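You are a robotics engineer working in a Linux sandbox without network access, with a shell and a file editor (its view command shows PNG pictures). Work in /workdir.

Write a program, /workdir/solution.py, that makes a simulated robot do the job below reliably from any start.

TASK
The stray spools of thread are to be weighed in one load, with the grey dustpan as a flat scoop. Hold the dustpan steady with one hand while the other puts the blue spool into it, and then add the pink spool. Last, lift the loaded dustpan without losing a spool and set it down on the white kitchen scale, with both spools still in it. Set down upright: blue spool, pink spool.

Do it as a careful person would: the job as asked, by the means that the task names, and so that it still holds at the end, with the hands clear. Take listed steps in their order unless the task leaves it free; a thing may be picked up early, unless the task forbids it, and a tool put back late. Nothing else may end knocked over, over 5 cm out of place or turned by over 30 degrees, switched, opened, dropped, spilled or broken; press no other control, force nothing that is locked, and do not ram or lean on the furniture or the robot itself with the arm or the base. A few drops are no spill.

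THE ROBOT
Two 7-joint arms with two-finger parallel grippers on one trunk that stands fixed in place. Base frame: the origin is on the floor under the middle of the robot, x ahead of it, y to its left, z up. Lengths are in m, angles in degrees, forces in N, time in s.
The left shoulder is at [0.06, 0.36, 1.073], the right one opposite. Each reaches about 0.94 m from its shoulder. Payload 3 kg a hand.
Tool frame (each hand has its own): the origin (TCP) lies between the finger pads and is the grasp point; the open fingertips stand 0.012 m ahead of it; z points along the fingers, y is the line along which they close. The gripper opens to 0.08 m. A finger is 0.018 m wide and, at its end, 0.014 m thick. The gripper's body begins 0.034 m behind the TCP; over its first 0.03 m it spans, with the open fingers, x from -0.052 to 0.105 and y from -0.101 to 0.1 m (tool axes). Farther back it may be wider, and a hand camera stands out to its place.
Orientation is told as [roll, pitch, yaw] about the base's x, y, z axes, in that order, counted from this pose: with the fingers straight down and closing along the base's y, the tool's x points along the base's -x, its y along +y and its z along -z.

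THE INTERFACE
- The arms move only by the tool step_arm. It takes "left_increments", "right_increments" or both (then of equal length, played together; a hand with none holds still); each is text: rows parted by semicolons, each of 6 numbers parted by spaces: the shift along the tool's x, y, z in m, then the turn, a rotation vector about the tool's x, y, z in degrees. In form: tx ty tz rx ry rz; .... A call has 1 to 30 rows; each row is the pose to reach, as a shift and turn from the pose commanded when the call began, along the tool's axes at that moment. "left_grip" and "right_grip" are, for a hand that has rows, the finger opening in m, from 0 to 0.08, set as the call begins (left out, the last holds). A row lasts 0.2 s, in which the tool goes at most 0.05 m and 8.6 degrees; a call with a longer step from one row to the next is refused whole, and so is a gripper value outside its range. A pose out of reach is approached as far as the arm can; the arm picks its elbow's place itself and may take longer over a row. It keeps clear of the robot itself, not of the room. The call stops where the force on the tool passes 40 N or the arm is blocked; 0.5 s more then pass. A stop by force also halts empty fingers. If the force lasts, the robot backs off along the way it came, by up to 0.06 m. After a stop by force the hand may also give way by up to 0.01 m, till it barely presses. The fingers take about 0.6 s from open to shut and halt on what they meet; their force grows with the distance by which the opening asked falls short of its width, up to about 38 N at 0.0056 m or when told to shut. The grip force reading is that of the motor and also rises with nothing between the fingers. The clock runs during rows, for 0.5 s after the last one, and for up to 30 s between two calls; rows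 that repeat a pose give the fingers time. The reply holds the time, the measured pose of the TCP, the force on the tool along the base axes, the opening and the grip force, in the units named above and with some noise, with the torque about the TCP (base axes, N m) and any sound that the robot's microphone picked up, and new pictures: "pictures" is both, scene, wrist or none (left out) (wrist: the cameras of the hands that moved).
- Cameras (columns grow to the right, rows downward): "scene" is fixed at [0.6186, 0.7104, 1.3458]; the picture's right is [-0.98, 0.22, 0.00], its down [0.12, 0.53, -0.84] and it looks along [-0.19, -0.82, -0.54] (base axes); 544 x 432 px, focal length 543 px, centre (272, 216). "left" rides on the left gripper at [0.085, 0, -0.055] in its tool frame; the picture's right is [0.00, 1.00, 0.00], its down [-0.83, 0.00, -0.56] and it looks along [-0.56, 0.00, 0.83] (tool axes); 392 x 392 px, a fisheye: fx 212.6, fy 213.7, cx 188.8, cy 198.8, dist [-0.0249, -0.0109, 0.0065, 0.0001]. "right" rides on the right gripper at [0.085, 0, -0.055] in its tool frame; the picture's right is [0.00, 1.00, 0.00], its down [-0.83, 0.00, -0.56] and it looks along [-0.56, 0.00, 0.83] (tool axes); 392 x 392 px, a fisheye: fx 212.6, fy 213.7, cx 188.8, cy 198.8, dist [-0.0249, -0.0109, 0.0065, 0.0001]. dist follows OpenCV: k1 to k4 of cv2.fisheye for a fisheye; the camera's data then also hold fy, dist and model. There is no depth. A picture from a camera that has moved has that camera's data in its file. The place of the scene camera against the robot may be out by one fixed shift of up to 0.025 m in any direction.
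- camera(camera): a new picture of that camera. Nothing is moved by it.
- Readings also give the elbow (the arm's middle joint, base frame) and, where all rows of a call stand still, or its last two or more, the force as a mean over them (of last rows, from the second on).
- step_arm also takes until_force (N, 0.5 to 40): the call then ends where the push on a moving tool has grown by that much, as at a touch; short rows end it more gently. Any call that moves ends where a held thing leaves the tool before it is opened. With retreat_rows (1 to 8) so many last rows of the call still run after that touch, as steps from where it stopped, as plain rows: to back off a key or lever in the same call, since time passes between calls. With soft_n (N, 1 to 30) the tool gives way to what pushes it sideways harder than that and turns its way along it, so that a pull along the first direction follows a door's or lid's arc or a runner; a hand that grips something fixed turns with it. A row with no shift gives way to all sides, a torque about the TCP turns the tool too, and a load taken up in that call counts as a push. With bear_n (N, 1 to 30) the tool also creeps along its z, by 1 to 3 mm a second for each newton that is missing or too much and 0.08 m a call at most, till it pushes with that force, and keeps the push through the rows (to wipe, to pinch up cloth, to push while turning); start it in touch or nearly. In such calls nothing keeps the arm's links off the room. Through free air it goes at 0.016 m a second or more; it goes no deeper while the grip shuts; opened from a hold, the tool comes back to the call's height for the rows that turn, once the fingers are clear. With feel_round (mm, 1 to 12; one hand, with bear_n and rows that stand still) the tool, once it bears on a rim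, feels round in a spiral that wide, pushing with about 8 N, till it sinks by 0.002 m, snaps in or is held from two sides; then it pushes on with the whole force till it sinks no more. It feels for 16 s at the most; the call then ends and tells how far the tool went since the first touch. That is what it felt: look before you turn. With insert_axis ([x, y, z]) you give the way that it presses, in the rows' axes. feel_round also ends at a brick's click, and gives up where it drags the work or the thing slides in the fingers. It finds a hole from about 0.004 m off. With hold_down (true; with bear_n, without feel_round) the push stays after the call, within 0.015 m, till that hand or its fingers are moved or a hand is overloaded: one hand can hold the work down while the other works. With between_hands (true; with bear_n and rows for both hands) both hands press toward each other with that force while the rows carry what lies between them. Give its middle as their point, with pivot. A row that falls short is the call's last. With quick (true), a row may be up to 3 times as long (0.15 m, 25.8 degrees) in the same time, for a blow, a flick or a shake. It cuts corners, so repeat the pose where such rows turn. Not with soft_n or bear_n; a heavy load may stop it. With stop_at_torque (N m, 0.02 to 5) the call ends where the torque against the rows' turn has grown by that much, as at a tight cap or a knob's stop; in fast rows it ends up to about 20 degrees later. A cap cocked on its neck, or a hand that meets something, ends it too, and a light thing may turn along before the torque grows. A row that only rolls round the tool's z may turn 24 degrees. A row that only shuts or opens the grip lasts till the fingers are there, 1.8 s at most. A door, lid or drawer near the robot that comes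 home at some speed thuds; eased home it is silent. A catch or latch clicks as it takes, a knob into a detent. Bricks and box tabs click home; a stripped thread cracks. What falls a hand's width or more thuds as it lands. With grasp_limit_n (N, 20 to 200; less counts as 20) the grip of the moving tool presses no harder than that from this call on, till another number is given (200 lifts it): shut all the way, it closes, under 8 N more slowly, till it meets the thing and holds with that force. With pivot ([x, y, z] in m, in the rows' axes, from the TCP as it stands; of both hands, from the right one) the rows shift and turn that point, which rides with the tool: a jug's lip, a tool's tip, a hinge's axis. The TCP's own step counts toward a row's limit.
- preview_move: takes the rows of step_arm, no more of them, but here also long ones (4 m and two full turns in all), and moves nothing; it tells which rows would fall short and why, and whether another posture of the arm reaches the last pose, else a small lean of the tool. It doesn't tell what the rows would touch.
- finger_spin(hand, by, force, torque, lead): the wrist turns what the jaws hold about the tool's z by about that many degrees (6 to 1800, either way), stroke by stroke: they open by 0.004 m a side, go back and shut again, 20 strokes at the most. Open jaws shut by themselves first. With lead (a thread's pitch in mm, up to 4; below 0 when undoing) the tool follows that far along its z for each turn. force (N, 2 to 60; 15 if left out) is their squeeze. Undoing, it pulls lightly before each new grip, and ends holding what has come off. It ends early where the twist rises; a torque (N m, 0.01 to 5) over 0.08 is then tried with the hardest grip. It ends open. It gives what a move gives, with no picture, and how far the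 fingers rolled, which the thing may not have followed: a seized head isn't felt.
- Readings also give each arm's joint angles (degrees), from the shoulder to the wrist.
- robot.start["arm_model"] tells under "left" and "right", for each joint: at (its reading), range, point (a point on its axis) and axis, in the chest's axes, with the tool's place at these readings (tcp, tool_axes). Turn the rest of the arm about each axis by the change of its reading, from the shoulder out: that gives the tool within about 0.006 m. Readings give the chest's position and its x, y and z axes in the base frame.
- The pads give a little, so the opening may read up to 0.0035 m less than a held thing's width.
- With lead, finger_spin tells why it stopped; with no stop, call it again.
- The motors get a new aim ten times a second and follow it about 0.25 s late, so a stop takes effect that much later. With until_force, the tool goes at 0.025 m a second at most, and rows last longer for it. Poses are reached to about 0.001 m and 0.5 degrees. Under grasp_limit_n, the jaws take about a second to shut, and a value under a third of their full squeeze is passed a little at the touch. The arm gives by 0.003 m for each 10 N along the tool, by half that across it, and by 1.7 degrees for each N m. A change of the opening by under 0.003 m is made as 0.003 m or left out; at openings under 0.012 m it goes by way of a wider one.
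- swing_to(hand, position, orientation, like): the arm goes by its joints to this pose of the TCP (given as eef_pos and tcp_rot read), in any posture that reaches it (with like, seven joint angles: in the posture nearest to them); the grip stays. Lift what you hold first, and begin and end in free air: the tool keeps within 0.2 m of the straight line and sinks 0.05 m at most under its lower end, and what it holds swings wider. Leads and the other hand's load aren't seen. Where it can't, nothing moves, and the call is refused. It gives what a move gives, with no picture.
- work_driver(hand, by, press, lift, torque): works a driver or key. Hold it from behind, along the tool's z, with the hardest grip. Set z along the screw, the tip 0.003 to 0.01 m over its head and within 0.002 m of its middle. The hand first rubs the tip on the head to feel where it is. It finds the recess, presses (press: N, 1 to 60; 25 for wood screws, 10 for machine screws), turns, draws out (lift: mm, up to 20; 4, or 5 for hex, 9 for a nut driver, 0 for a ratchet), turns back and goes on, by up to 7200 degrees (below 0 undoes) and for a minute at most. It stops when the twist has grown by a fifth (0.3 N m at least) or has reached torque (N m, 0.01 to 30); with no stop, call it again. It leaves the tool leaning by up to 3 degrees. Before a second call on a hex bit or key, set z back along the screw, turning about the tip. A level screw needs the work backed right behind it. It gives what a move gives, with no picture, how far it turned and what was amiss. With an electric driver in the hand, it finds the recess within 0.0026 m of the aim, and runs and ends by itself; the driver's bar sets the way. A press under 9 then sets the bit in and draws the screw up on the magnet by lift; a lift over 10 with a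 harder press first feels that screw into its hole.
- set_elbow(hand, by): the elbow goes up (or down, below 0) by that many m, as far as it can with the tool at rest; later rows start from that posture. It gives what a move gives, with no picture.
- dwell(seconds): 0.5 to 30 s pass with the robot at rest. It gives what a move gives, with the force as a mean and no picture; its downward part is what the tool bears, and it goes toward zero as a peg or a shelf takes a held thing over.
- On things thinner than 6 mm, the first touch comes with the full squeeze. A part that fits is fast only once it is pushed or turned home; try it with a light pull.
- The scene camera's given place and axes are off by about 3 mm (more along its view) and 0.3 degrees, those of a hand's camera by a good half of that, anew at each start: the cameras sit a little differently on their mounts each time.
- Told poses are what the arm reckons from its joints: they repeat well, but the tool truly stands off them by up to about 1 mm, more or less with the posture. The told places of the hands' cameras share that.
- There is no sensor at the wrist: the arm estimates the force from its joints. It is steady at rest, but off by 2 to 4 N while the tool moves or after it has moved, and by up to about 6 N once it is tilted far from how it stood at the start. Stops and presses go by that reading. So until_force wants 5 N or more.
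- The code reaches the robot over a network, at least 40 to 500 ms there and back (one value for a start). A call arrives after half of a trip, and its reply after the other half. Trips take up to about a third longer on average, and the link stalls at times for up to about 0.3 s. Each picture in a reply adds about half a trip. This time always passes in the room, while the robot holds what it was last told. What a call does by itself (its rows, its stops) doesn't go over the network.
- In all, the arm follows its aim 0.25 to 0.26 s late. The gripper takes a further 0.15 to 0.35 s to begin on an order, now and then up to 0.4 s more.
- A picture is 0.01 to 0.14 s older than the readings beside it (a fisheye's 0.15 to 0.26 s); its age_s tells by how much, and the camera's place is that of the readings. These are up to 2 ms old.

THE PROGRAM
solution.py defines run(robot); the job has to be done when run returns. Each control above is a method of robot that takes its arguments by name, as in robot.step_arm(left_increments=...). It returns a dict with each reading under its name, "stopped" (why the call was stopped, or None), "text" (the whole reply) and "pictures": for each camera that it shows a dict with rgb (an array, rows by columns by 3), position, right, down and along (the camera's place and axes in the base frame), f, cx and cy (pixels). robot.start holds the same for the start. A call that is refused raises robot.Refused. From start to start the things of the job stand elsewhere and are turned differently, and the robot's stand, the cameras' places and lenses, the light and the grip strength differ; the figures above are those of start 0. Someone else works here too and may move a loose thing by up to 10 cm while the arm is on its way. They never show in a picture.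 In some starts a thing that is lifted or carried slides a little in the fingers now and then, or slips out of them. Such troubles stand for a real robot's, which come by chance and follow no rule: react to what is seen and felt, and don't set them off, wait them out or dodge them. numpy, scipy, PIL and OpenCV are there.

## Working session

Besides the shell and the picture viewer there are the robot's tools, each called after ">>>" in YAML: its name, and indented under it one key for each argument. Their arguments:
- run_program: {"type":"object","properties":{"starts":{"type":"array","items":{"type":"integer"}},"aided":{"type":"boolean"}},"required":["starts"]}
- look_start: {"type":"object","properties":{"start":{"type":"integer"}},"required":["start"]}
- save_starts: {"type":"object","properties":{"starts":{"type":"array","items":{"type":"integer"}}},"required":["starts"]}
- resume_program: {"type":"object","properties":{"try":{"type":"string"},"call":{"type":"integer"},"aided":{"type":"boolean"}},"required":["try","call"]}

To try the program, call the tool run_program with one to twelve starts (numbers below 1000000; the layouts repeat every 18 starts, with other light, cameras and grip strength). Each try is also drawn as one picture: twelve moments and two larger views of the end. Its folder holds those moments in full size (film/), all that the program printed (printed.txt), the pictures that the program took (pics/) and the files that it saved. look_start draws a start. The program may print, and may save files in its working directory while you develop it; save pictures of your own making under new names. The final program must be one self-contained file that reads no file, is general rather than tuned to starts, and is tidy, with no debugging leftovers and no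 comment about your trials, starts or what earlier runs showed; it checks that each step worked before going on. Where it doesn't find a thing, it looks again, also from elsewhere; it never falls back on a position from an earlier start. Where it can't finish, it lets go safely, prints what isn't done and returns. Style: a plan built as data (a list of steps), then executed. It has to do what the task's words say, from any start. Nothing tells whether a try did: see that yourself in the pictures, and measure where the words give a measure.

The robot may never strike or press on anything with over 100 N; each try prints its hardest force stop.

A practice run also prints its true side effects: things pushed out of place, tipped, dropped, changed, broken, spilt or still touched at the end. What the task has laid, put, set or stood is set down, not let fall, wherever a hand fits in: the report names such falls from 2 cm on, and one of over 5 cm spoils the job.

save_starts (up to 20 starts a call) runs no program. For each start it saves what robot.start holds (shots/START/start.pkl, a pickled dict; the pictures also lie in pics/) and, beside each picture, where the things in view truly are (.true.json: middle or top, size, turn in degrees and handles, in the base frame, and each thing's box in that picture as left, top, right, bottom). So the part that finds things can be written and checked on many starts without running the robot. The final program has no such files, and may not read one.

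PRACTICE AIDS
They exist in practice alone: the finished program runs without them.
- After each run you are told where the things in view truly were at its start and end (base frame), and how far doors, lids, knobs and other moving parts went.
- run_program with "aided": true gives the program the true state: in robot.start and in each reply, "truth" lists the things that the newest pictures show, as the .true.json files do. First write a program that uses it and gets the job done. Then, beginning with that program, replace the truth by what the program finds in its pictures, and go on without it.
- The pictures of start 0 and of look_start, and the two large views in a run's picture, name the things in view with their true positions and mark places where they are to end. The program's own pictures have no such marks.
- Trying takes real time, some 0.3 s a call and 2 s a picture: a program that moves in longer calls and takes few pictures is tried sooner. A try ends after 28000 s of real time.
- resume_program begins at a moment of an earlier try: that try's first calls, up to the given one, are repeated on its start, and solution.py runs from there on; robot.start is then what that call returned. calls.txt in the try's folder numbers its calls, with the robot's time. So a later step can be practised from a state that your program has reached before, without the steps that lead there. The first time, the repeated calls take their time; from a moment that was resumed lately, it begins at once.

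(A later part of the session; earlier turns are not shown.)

>>> run_program:
  starts: [1]
  aided: true

```text
start 1: the program ran to its end; ended at 189 s after 111 calls; force stops 0; side effects: none; picture: runs/013_start1/film.png
truly, at the start (base frame, m): dustpan middle [0.383, 0.324, 0.772], turned -89.0 degrees; thread spool middle [0.45, -0.178, 0.761], turned -48.0 degrees; dustpan top [0.384, 0.286, 0.745], turned -89.0 degrees; thread spool middle [0.34, -0.008, 0.761], turned -179.0 degrees; kitchen scale pan top [0.713, -0.17, 0.758], turned -90.0 degrees; kitchen scale tare button middle [0.613, -0.235, 0.759], slid to -0.0 (shut 0.0, open 0.002); kitchen scale middle [0.695, -0.17, 0.749], turned -90.0 degrees; lint roller middle [0.672, 0.523, 0.763], turned -69.0 degrees; lot card middle [0.885, -0.13, 0.741], turned -93.0 degrees; sticky roll middle [0.752, 0.553, 0.763], turned to -0.0 degrees (shut 0.0, open 360.0); ink pad middle [0.975, -0.285, 0.748], turned -90.0 degrees; flat poly bag middle [0.773, 0.13, 0.742], its own corners [[0.586, 0.254, 0.744], [0.595, -0.005, 0.747], [0.968, 0.007, 0.74], [0.959, 0.267, 0.741]], 100% lying open
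truly, at the end (base frame, m): dustpan middle [0.689, -0.169, 0.79], turned -5.0 degrees; thread spool middle [0.755, -0.192, 0.783], turned 66.0 degrees; dustpan top [0.727, -0.172, 0.763], turned -5.0 degrees; thread spool middle [0.76, -0.127, 0.783], turned -163.0 degrees; kitchen scale pan top [0.713, -0.17, 0.758], turned -90.0 degrees; kitchen scale tare button middle [0.613, -0.235, 0.759], slid to -0.0 (shut 0.0, open 0.002); kitchen scale middle [0.695, -0.17, 0.749], turned -90.0 degrees; lot card middle [0.885, -0.13, 0.741], turned -93.0 degrees; lint roller middle [0.672, 0.523, 0.763], turned -69.0 degrees; flat poly bag middle [0.773, 0.13, 0.742], its own corners [[0.586, 0.254, 0.744], [0.595, -0.005, 0.747], [0.968, 0.007, 0.74], [0.959, 0.267, 0.741]], 100% lying open; ink pad middle [0.975, -0.285, 0.748], turned -90.0 degrees; sticky roll middle [0.752, 0.553, 0.763], turned to -0.0 degrees (shut 0.0, open 360.0)
truly, parts that move: kitchen scale tare button slides from 0 (shut) to 2 (open) mm: -0 at the start, -0 to -0 on the way, -0 at the end; sticky roll turns from 0 (shut) to 360 (open) degrees: -0 at the start, -0 to -0 on the way, -0 at the end
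Done: the dustpan is on the scale with both spools upright in it.
```

```bash
cd /workdir && ls && cat dev/build.sh && wc -l dev/s*.py
```

```text
dev
pics
runs
shots
solution.py
start0
tmp
#!/bin/bash
cd /workdir; cat dev/s1_geom.py dev/s2_see.py dev/s3_arms.py dev/s4_job.py > dev/final.py
if [ "$1" = final ]; then cp dev/final.py solution.py; else cat dev/final.py $2 dev/wrap.py > solution.py; fi
python -c "import ast;ast.parse(open('solution.py').read())"; wc -l solution.py
  169 dev/s1_geom.py
  273 dev/s2_see.py
  138 dev/s3_arms.py
  426 dev/s4_job.py
 1006 total
```

```bash
cd /workdir && cat dev/s1_geom.py dev/s2_see.py
```

```text
"""Load two spools into the dustpan and set the loaded dustpan on the kitchen scale.

A pose is [x, y, z, roll, pitch, yaw] in the base frame, in metres and degrees.
Things are found by fitting the outlines of simple models to the hand cameras' pictures.
"""
import copy
from collections import namedtuple

import cv2
import numpy as np
from scipy.optimize import linprog
from scipy.spatial import ConvexHull
from scipy.spatial.transform import Rotation

TABLE = 0.74


# ---------------------------------------------------------------- geometry

def pose_of(x, y, height=0.0, yaw=0.0, lean=0.0):
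    """A pose over the table; a hand with a lean points its fingers ahead."""
    return np.array([x, y, TABLE + height, 0.0, -lean, yaw])


def raised(pose, by):
    return pose + [0, 0, by, 0, 0, 0]


def wrap(angle):
    return (angle + 180.0) % 360.0 - 180.0


def unit(vectors):
    return vectors / (np.linalg.norm(vectors, axis=-1, keepdims=True) + 1e-12)


def distance(a, b):
    return float(np.hypot(a[0] - b[0], a[1] - b[1]))


def axes_of(poses):
    return Rotation.from_euler("xyz", poses[..., 3:], degrees=True).as_matrix()


def placed(poses, points):
    """Points of a thing in the base frame, for one pose of it or for many."""
    return np.asarray(points) @ np.swapaxes(axes_of(poses), -1, -2) + poses[..., None, :3]


def within(poses, points):
    """Points of the base frame in the frame of a pose, or of each of many."""
    return (np.asarray(points) - (poses[:3] if poses.ndim == 1 else poses[:, None, :3])) @ axes_of(poses)


def combined(pose, offset):
    """The pose that lies at an offset from another, told in that one's frame."""
    offset = np.asarray(offset, float)
    angles = Rotation.from_matrix(axes_of(pose) @ axes_of(offset)).as_euler("xyz", degrees=True)
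    return np.concatenate([(axes_of(pose) @ offset[..., :3, None])[..., 0] + pose[..., :3], angles], -1)


def inverse(pose):
    angles = Rotation.from_matrix(axes_of(pose).T).as_euler("xyz", degrees=True)
    return np.r_[within(pose, np.zeros(3)), angles]


def lattice(*ranges):
    return np.stack(np.meshgrid(*ranges, indexing="ij"), -1).reshape(-1, len(ranges)).astype(float)


def ring(radius, z, count=20):
    angles = np.linspace(0, 2 * np.pi, count, endpoint=False)
    return np.c_[radius * np.cos(angles), radius * np.sin(angles), np.full(count, z)]


class Solid:
    """A convex part of a thing, with probe points along its edges."""

    def __init__(self, corners, spacing=0.008):
        corners = np.asarray(corners, float)
        hull = ConvexHull(corners)
        normals = hull.equations[:, :3]
        rows = []
        for face, (triangle, neighbours) in enumerate(zip(hull.simplices, hull.neighbors)):
            for opposite, other in enumerate(neighbours):
                if other > face and normals[face] @ normals[other] < 0.99999:
                    a, b = corners[np.delete(triangle, opposite)]
                    count = max(1, round(np.linalg.norm(b - a) / spacing))
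                    rows += [(a + (k + 0.5) / count * (b - a), b - a, normals[face], normals[other])
                             for k in range(count)]
        self.points, self.along, self.one_side, self.other_side = np.swapaxes(rows, 0, 1)
        self.faces = np.unique(hull.equations.round(7), axis=0)

    def outline(self, eye):
        """The probe points on the silhouette as seen from eye, and the way out at each."""
        sight = self.points - eye
        on_edge = (sight * self.one_side).sum(1) * (sight * self.other_side).sum(1) < 0
        out = unit(np.cross(self.along, sight))
        out *= np.sign((out * (self.one_side + self.other_side)).sum(1, keepdims=True))
        return self.points[on_edge], out[on_edge]

    def met_at(self, eye, points):
        """Where the lines from eye through points enter the part: 1 at the point, inf if never."""
        rate = (points - eye) @ self.faces[:, :3].T + 1e-12
        reach = -(self.faces[:, :3] @ eye + self.faces[:, 3]) / rate
        enters = np.where(rate < 0, reach, 0).max(1)
        return np.where(enters < np.where(rate > 0, reach, np.inf).min(1), enters, np.inf)


def silhouette(parts, eye):
    """The outline of several parts together."""
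    points, outs = [], []
    for part in parts:
        edge, out = part.outline(eye)
        free = np.ones(len(edge), bool)
        for other in parts:
            if other is not part:
                free &= np.isinf(other.met_at(eye, edge))
        points.append(edge[free])
        outs.append(out[free])
    return np.vstack(points), np.vstack(outs)


# ---------------------------------------------------------------- the things

# The dustpan's frame lies under the middle of its length, with x toward the lip.
PAN_BACK, PAN_LIP, PAN_SIDE, PAN_WALL, PAN_FLOOR = -0.0425, 0.1695, 0.1215, 0.048, 0.0045
PAN_BODY = Solid([(x, y, z) for y in (-PAN_SIDE, PAN_SIDE) for x, z in (
    (PAN_BACK, 0), (PAN_BACK, PAN_WALL), (0.01, PAN_WALL), (PAN_LIP, 0.002), (PAN_LIP, 0))], 0.012)
PAN_HANDLE = Solid([(x, y, z + 0.044 - 0.083 * (x + 0.04))
                    for x, radius in ((-0.04, 0.0108), (-0.157, 0.0104), (-0.164, 0.008), (-0.168, 0.003))
                    for y, z, _ in ring(radius, 0, 24)], 0.004)
PAN = (PAN_BODY, PAN_HANDLE)
PAN_CORNERS = lattice([PAN_BACK, PAN_LIP], [-PAN_SIDE, PAN_SIDE], [0])
PAN_BALANCE = (0.025, 0.0, 0.0)

# The spool's frame lies at its middle, with z along its axis.
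SPOOL_RADIUS, SPOOL_HALF, THREAD_RADIUS, THREAD_HALF = 0.014, 0.0215, 0.0125, 0.019
SPOOL = tuple(Solid(np.vstack([ring(radius, low), ring(radius, high)]), 0.004) for radius, low, high in (
    (THREAD_RADIUS, -THREAD_HALF, THREAD_HALF),
    (SPOOL_RADIUS, THREAD_HALF, SPOOL_HALF), (SPOOL_RADIUS, -SPOOL_HALF, -THREAD_HALF)))

# The scale's frame lies under its middle, with x away from the display.
SCALE_HALF, SCALE_TOP = np.array([0.11, 0.10]), 0.018
SCALE_PLATFORM, SCALE_BUTTON = (0.018, 0.0, SCALE_TOP), (-0.082, -0.065, SCALE_TOP + 0.002)
SCALE = (Solid([(x + np.sign(x) * (SCALE_HALF[0] - 0.018), y + np.sign(y) * (SCALE_HALF[1] - 0.018), z)
                for x, y, _ in ring(0.018, 0, 24)[1::2] for z in (0.008, SCALE_TOP)], 0.01),)


def outside_pan(local):
    """How far points, told in the dustpan's frame, lie outside its footprint (below 0: inside)."""
    x, y = local[..., 0], local[..., 1]
    return np.maximum(np.maximum(PAN_BACK - x, x - PAN_LIP), np.abs(y) - PAN_SIDE)


def over_scale(scale, points):
    return np.all(np.abs(within(scale, points)[..., :2]) < SCALE_HALF, axis=-1)


def resting(pan, scale):
    """The pose in which the dustpan lies at this place: on the table, on the scale, or aslant on both."""
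    level = pose_of(pan[0], pan[1], 0.0, pan[5])
    if scale is None:
        return level
    sole = lattice(np.linspace(PAN_BACK, PAN_LIP, 22), np.linspace(-PAN_SIDE, PAN_SIDE, 25), [0])
    ground = SCALE_TOP * over_scale(scale, placed(level, sole))
    height, ahead, aside = linprog([1, *PAN_BALANCE[:2]], A_ub=-np.c_[np.ones(len(sole)), sole[:, :2]],
                                   b_ub=-ground, bounds=(None, None)).x
    return level + [0, 0, height, np.degrees(aside), -np.degrees(ahead), 0]


# ---------------------------------------------------------------- seeing

def ramp(values, low, high):
    return np.clip((values - low) / (high - low), 0.0, 1.0)


# A tone is (red over green, green over blue, brightness, seen); the ratios hold in shadow too.
def wood(tones):
    return ramp(tones[..., 1], 0.12, 0.30)


def blue(tones):
    return ramp(-tones[..., 0] - tones[..., 1], 0.12, 0.32)


def pink(tones):
    return ramp(np.minimum(tones[..., 0], tones[..., 0] - tones[..., 1]), 0.15, 0.33)


def bright(tones):
    return ramp(tones[..., 2], 3.6, 5.2)


def plain(tones):
    return ramp(tones[..., 2], 3.6, 4.2) * (1 - ramp(np.abs(tones[..., :2]).max(-1), 0.12, 0.26))


def white(tones):
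    return ramp(tones[..., 2], 4.3, 4.9) * plain(tones)


THREADS = {"blue": blue, "pink": pink}
TONE_STEPS = np.array([0.25, 0.2, 0.4], np.float32)


class View:
    """A hand camera's picture, with the hand's own parts blanked out."""

    def __init__(self, picture, hand_pose, opening):
        self.eye = np.asarray(picture["position"], float)
        self.axes = np.array([picture["right"], picture["down"], picture["along"]], float)
        self.focal = np.array([picture["f"], picture["fy"]], float)
        self.centre = np.array([picture["cx"], picture["cy"]], float)
        self.lens = np.r_[np.asarray(picture["dist"], float)[::-1], 1.0]
        rgb = np.asarray(picture["rgb"], np.float32)
        red, green, navy = np.moveaxis(np.log(cv2.GaussianBlur(rgb, (0, 0), 0.7) + 6), -1, 0)
        pixels = np.dstack(np.meshgrid(np.arange(rgb.shape[1]), np.arange(rgb.shape[0])))
        self.rays = self._rays(pixels)
        seen = np.linalg.norm(pixels - np.array(rgb.shape[1::-1]) / 2, axis=-1) < 0.54 * rgb.shape[0]
        seen &= ~self._on_hand(hand_pose, opening)
        self.tones = np.dstack([red - green, green - navy, (red + green + navy) / 3, seen]).astype(np.float32)

    def _rays(self, pixels):
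        flat = (pixels - self.centre) / self.focal
        bent = angle = np.linalg.norm(flat, axis=-1, keepdims=True)
        for _ in range(4):
            angle = bent / np.polyval(self.lens, angle ** 2)
        return np.concatenate([unit(flat) * np.sin(angle), np.cos(angle)], -1) @ self.axes

    def _on_hand(self, hand_pose, opening):
        eye, rays = within(hand_pose, self.eye), self.rays @ axes_of(hand_pose)
        covered = rays[..., 2] > -0.34 * rays[..., 0]
        for x in (-0.011, 0.0, 0.011):
            hit = eye + rays * (x - eye[0]) / np.maximum(rays[..., :1], 1e-6)
            aside, behind = np.abs(hit[..., 1]) - opening / 2, hit[..., 2] + 0.015
            covered |= (behind > 0) & (aside > -0.002) & (aside < 0.017 + np.maximum(0, behind - 0.015))
        return covered

    def read(self, points):
        """The tones at which points of the base frame appear."""
        local = ((points - self.eye) @ self.axes.T).astype(np.float32)
        radius = np.hypot(local[..., 0], local[..., 1]) + 1e-9
        angle = np.arctan2(radius, local[..., 2])
        pixels = local[..., :2] * (angle * np.polyval(self.lens, np.minimum(angle, 1.4) ** 2) / radius)[..., None]
        pixels = (pixels * self.focal + self.centre).astype(np.float32).reshape(-1, points.shape[-2], 2)
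        tones = cv2.remap(self.tones, pixels, None, cv2.INTER_LINEAR).reshape(points.shape[:-1] + (4,))
        tones[..., 3] = tones[..., 3] > 0.99
        return tones

    def blanked(self, parts, pose):
        """This view without what a thing at a known pose hides."""
        view = copy.copy(self)
        view.tones = self.tones.copy()
        eye = within(pose, self.eye)
        ahead = eye + self.rays[::2, ::2].reshape(-1, 3) @ axes_of(pose)
        hidden = np.any([np.isfinite(part.met_at(eye, ahead)) for part in parts], axis=0)
        hidden = cv2.dilate(hidden.reshape(self.rays[::2, ::2].shape[:2]).astype(np.uint8), np.ones((5, 5)))
        view.tones[..., 3] *= 1 - cv2.resize(hidden, self.tones.shape[1::-1])
        return view


def share(values, seen):
    """The mean of values over the probes that are seen."""
    return (values * seen).sum(-1) / np.maximum(seen.sum(-1), 1.0)


def edge_probes(view, parts, pose, poses, gap):
    """For each trial pose: the tones just inside and outside the outline, the step between, and what is seen."""
    eye = within(pose, view.eye)
    points, out = silhouette(parts, eye)
    finest = 1.5 * np.linalg.norm(points - eye, axis=1, keepdims=True) / view.focal[0]
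    inner = view.read(placed(poses, points - out * np.maximum(min(gap, 0.008), finest)))
    outer = view.read(placed(poses, points + out * np.maximum(gap, finest)))
    step = np.tanh(np.linalg.norm((inner - outer)[..., :3] / TONE_STEPS, axis=-1)) * (1 - wood(inner))
    return outer, step, inner[..., 3] * outer[..., 3]


def outline_score(parts):
    def score(view, pose, poses, gap):
        _, step, seen = edge_probes(view, parts, pose, poses, gap)
        return ((step - 0.3) * seen).sum(-1)
    return score


def outline_quality(views, parts, pose):
    """How much of a model's outline is met by an edge, and how much of it is in view (1 for all, once)."""
    _, steps, seen = zip(*(edge_probes(view, parts, pose, pose, 0.002) for view in views))
    return float(share(np.hstack(steps), np.hstack(seen))), float(sum(part.mean() for part in seen))


TRIALS = np.vstack([np.zeros(6), np.random.default_rng(0).uniform(-1, 1, (399, 6))])


def fit(views, score, pose, reach, rounds=6, pivot=(0, 0, 0)):
    """The best pose within a reach along and about the thing's own axes, searched from coarse to fine."""
    for left in range(rounds, 0, -1):
        offsets = TRIALS * reach
        offsets[:, :3] += pivot - axes_of(offsets) @ np.asarray(pivot, float)
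        poses = combined(pose, offsets)
        scores = sum(score(view, pose, poses, max(reach[:3]) / 2.5) for view in views)
        pose = combined(pose, offsets[np.argsort(-scores, kind="stable")[:2 if left > 2 else 8]].mean(0))
        reach = np.multiply(reach, 0.55)
    return pose


# A pattern lists, for a height and a kind of tone, boxes (weight, x from, x to, |y| from, |y| to) in the thing's frame.
PAN_PATTERN = (
    (0.015, wood, ((-1.0, -0.03, 0.16, 0, 0.11), (0.4, -0.03, 0.16, 0.14, 0.16), (0.3, 0.19, 0.21, 0, 0.11))),
    (0.048, wood, ((-0.7, -0.16, -0.07, 0, 0.009), (0.7, -0.16, -0.07, 0.022, 0.045))),
    (0.003, bright, ((-0.7, 0.138, 0.165, 0, 0.1), (0.7, 0.085, 0.12, 0, 0.1))))
SCALE_PATTERN = (
    (SCALE_TOP, white, ((1.0, -0.1, 0.1, 0, 0.09),)),
    (SCALE_TOP, wood, ((0.4, -0.1, 0.1, 0.11, 0.135), (0.2, -0.145, -0.12, 0, 0.09), (0.2, 0.12, 0.145, 0, 0.09))))
MAP_CELL = 0.007
MAP_X, MAP_Y = np.arange(0.05, 1.1, MAP_CELL), np.arange(-0.75, 0.85, MAP_CELL)


def likely_poses(views, pattern, count):
    """The places on the table, and the turns, at which a pattern matches best."""
    yaws = np.arange(-180, 180, 7.5)
    cells = np.arange(-34, 35) * MAP_CELL
    scores = np.zeros((len(yaws), len(MAP_X), len(MAP_Y)), np.float32)
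    for height, kind, boxes in pattern:
        tones = [view.read(lattice(MAP_X, MAP_Y, [TABLE + height]).reshape(len(MAP_X), -1, 3)) for view in views]
        layer = sum((kind(one) - 0.5) * one[..., 3] for one in tones) / np.maximum(1, sum(one[..., 3] for one in tones))
        for score, yaw in zip(scores, yaws):
            x, y, _ = (lattice(cells, cells, [0]) @ axes_of(pose_of(0, 0, 0, yaw))).T
            kernel = np.zeros(len(x), np.float32)
            for weight, x_from, x_to, y_from, y_to in boxes:
                inside = (x >= x_from) & (x <= x_to) & (np.abs(y) >= y_from) & (np.abs(y) <= y_to)
                kernel += weight * inside / inside.sum()
            score += cv2.filter2D(layer, -1, kernel.reshape(len(cells), -1), borderType=cv2.BORDER_CONSTANT)
    found = []
    for _ in range(count):
        turn, i, j = np.unravel_index(scores.argmax(), scores.shape)
        found.append(pose_of(MAP_X[i], MAP_Y[j], 0.0, yaws[turn]))
        scores[np.abs(wrap(yaws - yaws[turn])) < 20, max(i - 6, 0):i + 7, max(j - 6, 0):j + 7] = -9
    return found


def best_outline(views, parts, guesses, least_seen):
    """The best of the guesses once fitted, or None if no outline is truly there."""
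    fits = [fit(views, outline_score(parts), guess, (0.02, 0.02, 0, 0, 0, 7)) for guess in guesses]
    rated = [outline_quality(views, parts, pose) for pose in fits]
    worth = [(quality - 0.3) * seen if quality > 0.6 and seen > least_seen else 0 for quality, seen in rated]
    return fits[int(np.argmax(worth))] if max(worth) > 0 else None


def find_pan(views, scale, last=None):
    """The dustpan, or None; it is sought all over the table and where it was seen last."""
    guesses = likely_poses(views, PAN_PATTERN, 3) + ([] if last is None else [last])
    pose = best_outline(views, PAN, [resting(guess, scale) for guess in guesses], 0.55)
    return None if pose is None else best_outline(views, PAN, [resting(pose, scale)], 0.55)


def find_scale(views, last=None):
    """The scale, or None, turned so that its dark button is where the model has it."""
    if last is not None:
        pose = best_outline(views, SCALE, [last], 0.2)
        if pose is not None:
            return pose
    pose = best_outline(views, SCALE, likely_poses(views, SCALE_PATTERN, 4), 0.6)
    if pose is None:
        return None

    def button_light(turned):
        tones = np.vstack([view.read(placed(turned, ring(0.006, 0, 8) + SCALE_BUTTON)) for view in views])
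        return 1 - share(1 - bright(tones), tones[:, 3])

    return min((pose + [0, 0, 0, 0, 0, turn] for turn in (0, 180)), key=button_light)


def spool_score(thread):
    """Edges on the outline, thread colour on the winding and not beside it, a pale end with a dark hole."""
    side = np.vstack([ring(THREAD_RADIUS, z) for z in np.linspace(-0.017, 0.017, 7)])

    def score(view, pose, poses, gap):
        eye = within(pose, view.eye)
        outer, step, seen = edge_probes(view, SPOOL, pose, poses, gap)
        shown = (unit(side[:, :2]) @ unit(eye[:2]) > 0.4) & np.all([part.met_at(eye, side) > 1 for part in SPOOL[1:]], 0)
        wound = view.read(placed(poses, side[shown] if shown.any() else side))
        end = np.sign(eye[2]) * SPOOL_HALF
        face = view.read(placed(poses, np.vstack([[0, 0, end], ring(0.0085, end, 12)])))
        hole = ramp(face[..., 1:, 2].mean(-1) - face[..., 0, 2], 0.0, 0.5)
        facing = ramp(abs(unit(eye - [0, 0, end])[2]), 0.15, 0.45)
        flange = facing * (plain(face[..., 1:, :]) * face[..., 1:, 3]).mean(-1) * (0.6 + 0.4 * hole)
        return ((1.5 * step - thread(outer)) * seen).mean(-1) + 1.5 * (thread(wound) * wound[..., 3]).mean(-1) + flange
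    return score


def spool_quality(view, thread, pose):
    """From 0 to 1, how well the pixels of thread, flanges and outline agree with a spool at this pose."""
    eye = within(pose, view.eye)
    near = view.rays @ unit(pose[:3] - view.eye) > np.cos(0.036 / np.linalg.norm(eye))
    tones = view.tones[near]
    depths = np.array([part.met_at(eye, eye + view.rays[near] @ axes_of(pose)) for part in SPOOL])
    hit = np.isfinite(depths.min(0))
    wound, seen = hit & (depths.argmin(0) == 0), tones[:, 3]
    _, step, edge_seen = edge_probes(view, SPOOL, pose, pose, 0.0025)
    overlap = (thread(tones) * wound * seen).sum() / max((np.maximum(thread(tones), wound) * seen).sum(), 1.0)
    return overlap * share(plain(tones), seen * (hit & ~wound)) * share(step, edge_seen) * (edge_seen.mean() > 0.8)


def stands(spool):
    return abs(axes_of(spool)[2, 2]) > 0.8


def fit_spool(view, thread, guess):
    reach = (0.02, 0.02, 0, 0, 0, 0) if stands(guess) else (0, 0.02, 0.02, 30, 0, 0)
    pose = fit([view], spool_score(thread), guess, reach)
    return spool_quality(view, thread, pose), pose


def thread_patches(view, thread, floor_under):
    """Where on the table, and over what floor, patches of a thread's colour and a spool's size lie."""
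    mask = (thread(view.tones) * view.tones[..., 3] > 0.5).astype(np.uint8)
    count, labels, stats, _ = cv2.connectedComponentsWithStats(mask)
    for label in range(1, count):
        ray = unit(view.rays[labels == label].mean(0))
        if ray[2] > -0.3:
            continue
        floor = floor_under(view.eye + ray * (TABLE + 0.03 - view.eye[2]) / ray[2])
        away = (TABLE + floor + 0.02 - view.eye[2]) / ray[2]
        x, y, _ = view.eye + ray * away
        if 0.4e-4 < stats[label, cv2.CC_STAT_AREA] * (away / view.focal[0]) ** 2 < 16e-4 and 0.1 < x < 1.0 and away < 0.75:
            yield x, y, floor


def find_spool(views, colour, floor_under):
    """The spool of this colour, standing or lying, or None; the nearest good sight of it counts."""
    thread, best, surest = THREADS[colour], None, 0.0
    for view in views:
        for x, y, floor in thread_patches(view, thread, floor_under):
            fits = [fit_spool(view, thread, pose_of(x, y, floor + SPOOL_HALF))]
            if fits[0][0] < 0.55:
                fits += [fit_spool(view, thread, pose_of(x, y, floor + SPOOL_RADIUS, yaw, 89.9)) for yaw in range(0, 180, 45)]
            quality, pose = max(fits, key=lambda pair: pair[0])
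            sure = quality / (0.5 + np.linalg.norm(pose[:3] - view.eye))
            if quality > 0.34 and sure > surest:
                best, surest = pose, sure
    return best
```

```bash
cd /workdir && cat dev/s3_arms.py dev/wrap.py
```

```text
# ---------------------------------------------------------------- the arms

class Trouble(Exception):
    """Something didn't go as planned; the hands let go and the plan is taken up anew."""


SHOULDERS = {"left": np.array([0.06, 0.36, 1.073]), "right": np.array([0.06, -0.36, 1.073])}
TWIST_MIDDLE = {"left": -45.0, "right": 45.0}
TOOL_AXES = np.diag([-1.0, 1.0, -1.0])
UPPER_ARM, FOREARM, HAND_LENGTH, WRIST_OFFSET = 0.3266, 0.3928, 0.207, 0.088
TRAVEL_HEIGHT, TOUCH_FORCE = 0.16, 8


def wrist(hand, poses):
    """From the shoulder to the wrist, with the elbow straight above them."""
    up = axes_of(poses)[..., 2]
    point = poses[..., :3] + HAND_LENGTH * up - SHOULDERS[hand]
    return point - WRIST_OFFSET * unit(point - up * (point * up).sum(-1, keepdims=True))


def twist(hand, poses):
    """How far the last joint is from the middle of its range."""
    away = poses[..., :2] - SHOULDERS[hand][:2]
    return wrap(poses[..., 5] - np.degrees(np.arctan2(away[..., 1], away[..., 0])) - TWIST_MIDDLE[hand])


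def unwound(hand, pose):
    """The same pose, with its yaw counted so that a straight blend keeps within the last joint's range."""
    away = pose[:2] - SHOULDERS[hand][:2]
    return np.r_[pose[:5], np.degrees(np.arctan2(away[1], away[0])) + TWIST_MIDDLE[hand] + twist(hand, pose)]


def strain(hand, poses):
    """Zero for a pose that is easy on the arm, else about how far it is from one."""
    reach = wrist(hand, poses)
    return (np.maximum(0, 0.22 - np.linalg.norm(reach[..., :2], axis=-1))
            + np.maximum(0, np.linalg.norm(reach, axis=-1) - 0.705)
            + np.maximum(0, np.abs(twist(hand, poses)) - 156) * 0.005)


def eased(hand, pose):
    """The nearest place to look from at which the arm is neither folded up nor stretched out."""
    reach = wrist(hand, pose)[:2]
    length = np.linalg.norm(reach)
    return pose + np.r_[unit(reach) * (np.clip(length, 0.235, 0.65) - length), 0, 0, 0, 0]


def posture(hand, pose):
    """Joint angles for a pose, with the elbow up and the arm in one upright plane."""
    reach = wrist(hand, pose)
    length, side = np.linalg.norm(reach), 1 if hand == "left" else -1
    heading = np.degrees(np.arctan2(reach[1], reach[0]))

    def corner(a, b, across):
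        return np.degrees(np.arccos(np.clip((a * a + b * b - across * across) / (2 * a * b), -1, 1)))

    shoulder = np.degrees(np.arccos(reach[2] / length)) - corner(length, UPPER_ARM, FOREARM) - 14.63
    elbow = 206.76 - corner(UPPER_ARM, FOREARM, length)
    outward = np.degrees(np.arcsin(-axes_of(pose)[:2, 2] @ unit(reach[:2])))
    last = side * (unwound(hand, pose)[5] - heading)
    return [float(angle) for angle in (-side * heading, shoulder, 0, elbow, 0, 180 - outward - shoulder - elbow, last)]


def rows_text(start, poses):
    """Poses as rows of shift and turn along the tool's axes at the start."""
    axes = axes_of(start) @ TOOL_AXES
    turns = Rotation.from_matrix(axes.T @ axes_of(poses) @ TOOL_AXES).as_rotvec(degrees=True)
    rows = np.c_[(poses[:, :3] - start[:3]) @ axes, turns]
    return ";".join(" ".join(f"{value:.5f}" for value in row) for row in rows)


class Arms:
    """The robot's controls, in terms of poses."""

    def __init__(self, robot):
        self.robot = robot
        self.readings = robot.start

    def pose(self, hand):
        return unwound(hand, np.r_[self.readings[hand + "_eef_pos"], self.readings[hand + "_tcp_rot"]])

    def opening(self, hand):
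        return self.readings[hand + "_opening"]

    def is_at(self, hand, pose, above=0.0):
        """Whether the hand is at a pose, or no more than so far above it."""
        off = self.pose(hand) - unwound(hand, pose)
        return np.hypot(*off[:2]) < 0.005 and -0.005 < off[2] < 0.005 + above and np.abs(off[3:]).max() < 3

    def move(self, hand, target, speed=0.15, **options):
        """Go straight toward a pose, starting and ending gently; tells whether the hand got there."""
        target = unwound(hand, target)
        way = target - self.pose(hand)
        count = 1.35 * max(np.linalg.norm(way[:3]) / (0.2 * speed), np.abs(way[3:]).sum() / min(7.5, 70 * speed)) + 1
        calls = int(np.ceil(count / 28))
        share_of_way = np.linspace(0, 1, int(np.ceil(count / calls)) + 1)[1:]
        share_of_way = np.r_[0.35 * share_of_way + 0.65 * share_of_way ** 2 * (3 - 2 * share_of_way), 1.0]
        for calls_left in range(calls, 0, -1):
            start = self.pose(hand)
            poses = start + np.outer(share_of_way, (target - start) / calls_left)
            self.readings = self.robot.step_arm(**{hand + "_increments": rows_text(start, poses)}, **options)
            if self.readings["stopped"] or not self.is_at(hand, poses[-1]):
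                return False
        return True

    def reach(self, hand, target, speed=0.15):
        if not self.move(hand, target, speed):
            raise Trouble(f"the {hand} hand didn't get to its place ({self.readings['stopped'] or 'out of reach'})")

    def feel(self, hand, target, above=0.0):
        """Creep to a pose and stop at a touch; tells whether the hand got there, or so far above it."""
        self.move(hand, target, 0.035, until_force=TOUCH_FORCE)
        return self.is_at(hand, target, above)

    def rise(self, hand):
        pose = self.pose(hand)
        if pose[2] < TABLE + TRAVEL_HEIGHT - 0.01:
            self.move(hand, raised(pose, TABLE + TRAVEL_HEIGHT - pose[2]), 0.1)

    def travel(self, hand, target):
        """Go up and over to a pose high above the table, arriving in the arm's easiest posture."""
        self.rise(hand)
        try:
            self.readings = self.robot.swing_to(hand=hand, position=target[:3].tolist(),
                                                orientation=wrap(target[3:]).tolist(), like=posture(hand, target))
        except self.robot.Refused:
            self.move(hand, target)

    def grip(self, hand, width):
        self.readings = self.robot.step_arm(**{hand + "_increments": "0 0 0 0 0 0", hand + "_grip": width})

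    def wait(self, seconds):
        self.readings = self.robot.dwell(seconds=seconds)

    def look(self, hand):
        return View(self.robot.camera(camera=hand)["pictures"][hand], self.pose(hand), self.opening(hand))


# ---- dev only
import pickle, sys, traceback
_LOG=[]; _TR={}; _OUT=[]; _ST={}
def _note(tr):
    if not tr: return
    tr=tr['things'] if isinstance(tr,dict) else tr
    for t in tr:
        if t['name']=='dustpan' and 'centre' in t: _TR['pan']=t
        if t['name']=='kitchen scale': _TR['scale']=t
    sp=[t for t in tr if t['name']=='thread spool']
    if len(sp)==2: _TR['blue'],_TR['pink']=sp
    for t in sp if len(sp)==1 and 'blue' in _TR else []:
        _TR[min(('blue','pink'),key=lambda k:np.linalg.norm(np.subtract(_TR[k]['centre'],t['centre'])))]=t
def _stack(): return '/'.join(f.name for f in traceback.extract_stack()[:-2] if f.filename.endswith('solution.py') and f.name[0] not in '_<' and f.name not in('run','call','w'))
class _Robot:
    def __init__(s,r): s.r=r; s.start=r.start; s.Refused=r.Refused; _note(r.start.get('truth')); _ST.update(r.start); s.n=0
    def __getattr__(s,name):
        def call(**kw):
            s.n+=1
            try: r=getattr(s.r,name)(**kw)
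            except s.Refused as e: _OUT.append('%d REFUSED %s %s %s'%(s.n,name,_stack(),e)); raise
            if name=='camera':
                _note(r.get('truth')); c=kw['camera']
                _LOG.append(dict(tag=_stack(),n=s.n,cam=c,pic=r['pictures'][c],known=dict(_TR),st={k:v for k,v in _ST.items() if k not in('pictures','truth','arm_model')}))
                _OUT.append('%d LOOK#%d %s %s'%(s.n,len(_LOG)-1,c,_stack()))
            elif name!='preview_move':
                _ST.update(r); h=kw.get('hand') or ('left' if 'left_increments' in kw else 'right')
                ex=[l for l in r['text'].split('\n') if not l.startswith(('left','right','chest','time')) and l.strip()]
                _OUT.append('%d t=%.1f %s %s %s %s op %.4f F %s q %s %s %s'%(s.n,r['time'],_stack(),h[0],r[h+'_eef_pos'],r[h+'_tcp_rot'],r[h+'_opening'],r[h+'_ft_force'],np.round(r[h+'_joint angles']).astype(int).tolist(),'STOP '+r['stopped'] if r['stopped'] else '',ex or ''))
            return r
        return call
def _spy(name,key):
    f=getattr(Job,name)
    def w(self,*a):
        p=f(self,*a); k=key or a[1]; t=_TR.get(k); m=''
        if p is not None and t is not None:
            m='err %.1f %.1f'%tuple(1e3*(p[:2]-t['centre'][:2]))+(' yaw %.1f'%wrap(p[5]-t['yaw']-(90 if k=='scale' else 0)) if key else '')+' tilt %d'%t['tilt']
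        q=''
        if p is not None: q=np.round(outline_quality(a[0],PAN if k=='pan' else SCALE,p),2) if key else '%.2f %s'%(max(spool_quality(v,THREADS[k],p) for v in a[0]),'' if stands(p) else 'LYING')
        _OUT.append('   SEE %s %s q %s %s'%(k,None if p is None else p.round(3).tolist(),q,m)); return p
    setattr(Job,name,w)
_spy('see_pan','pan'); _spy('see_scale','scale'); _spy('see_spool',None)
def _tell(name):
    f=getattr(Job,name)
    def w(self,*a):
        v=f(self,*a); _OUT.append('   %s %s %s'%(name.upper(),np.round(v,4).tolist(),(_TR['pan']['centre'],_TR['pan']['tilt']) if name=='sag' and 'pan' in _TR else '')); return v
    setattr(Job,name,w)
for _n in('sag','scale_goal','turn_goal','spool_grips'): _tell(_n)
_print=print
def print(*a): _OUT.append('PRINT '+' '.join(map(str,a))); _print(*a)
_run=run
def run(robot):
    try: _run(_Robot(robot))
    finally: pickle.dump(_LOG,open('log.pkl','wb')); open('trace.txt','w').write('\n'.join(_OUT)+'\n')
```

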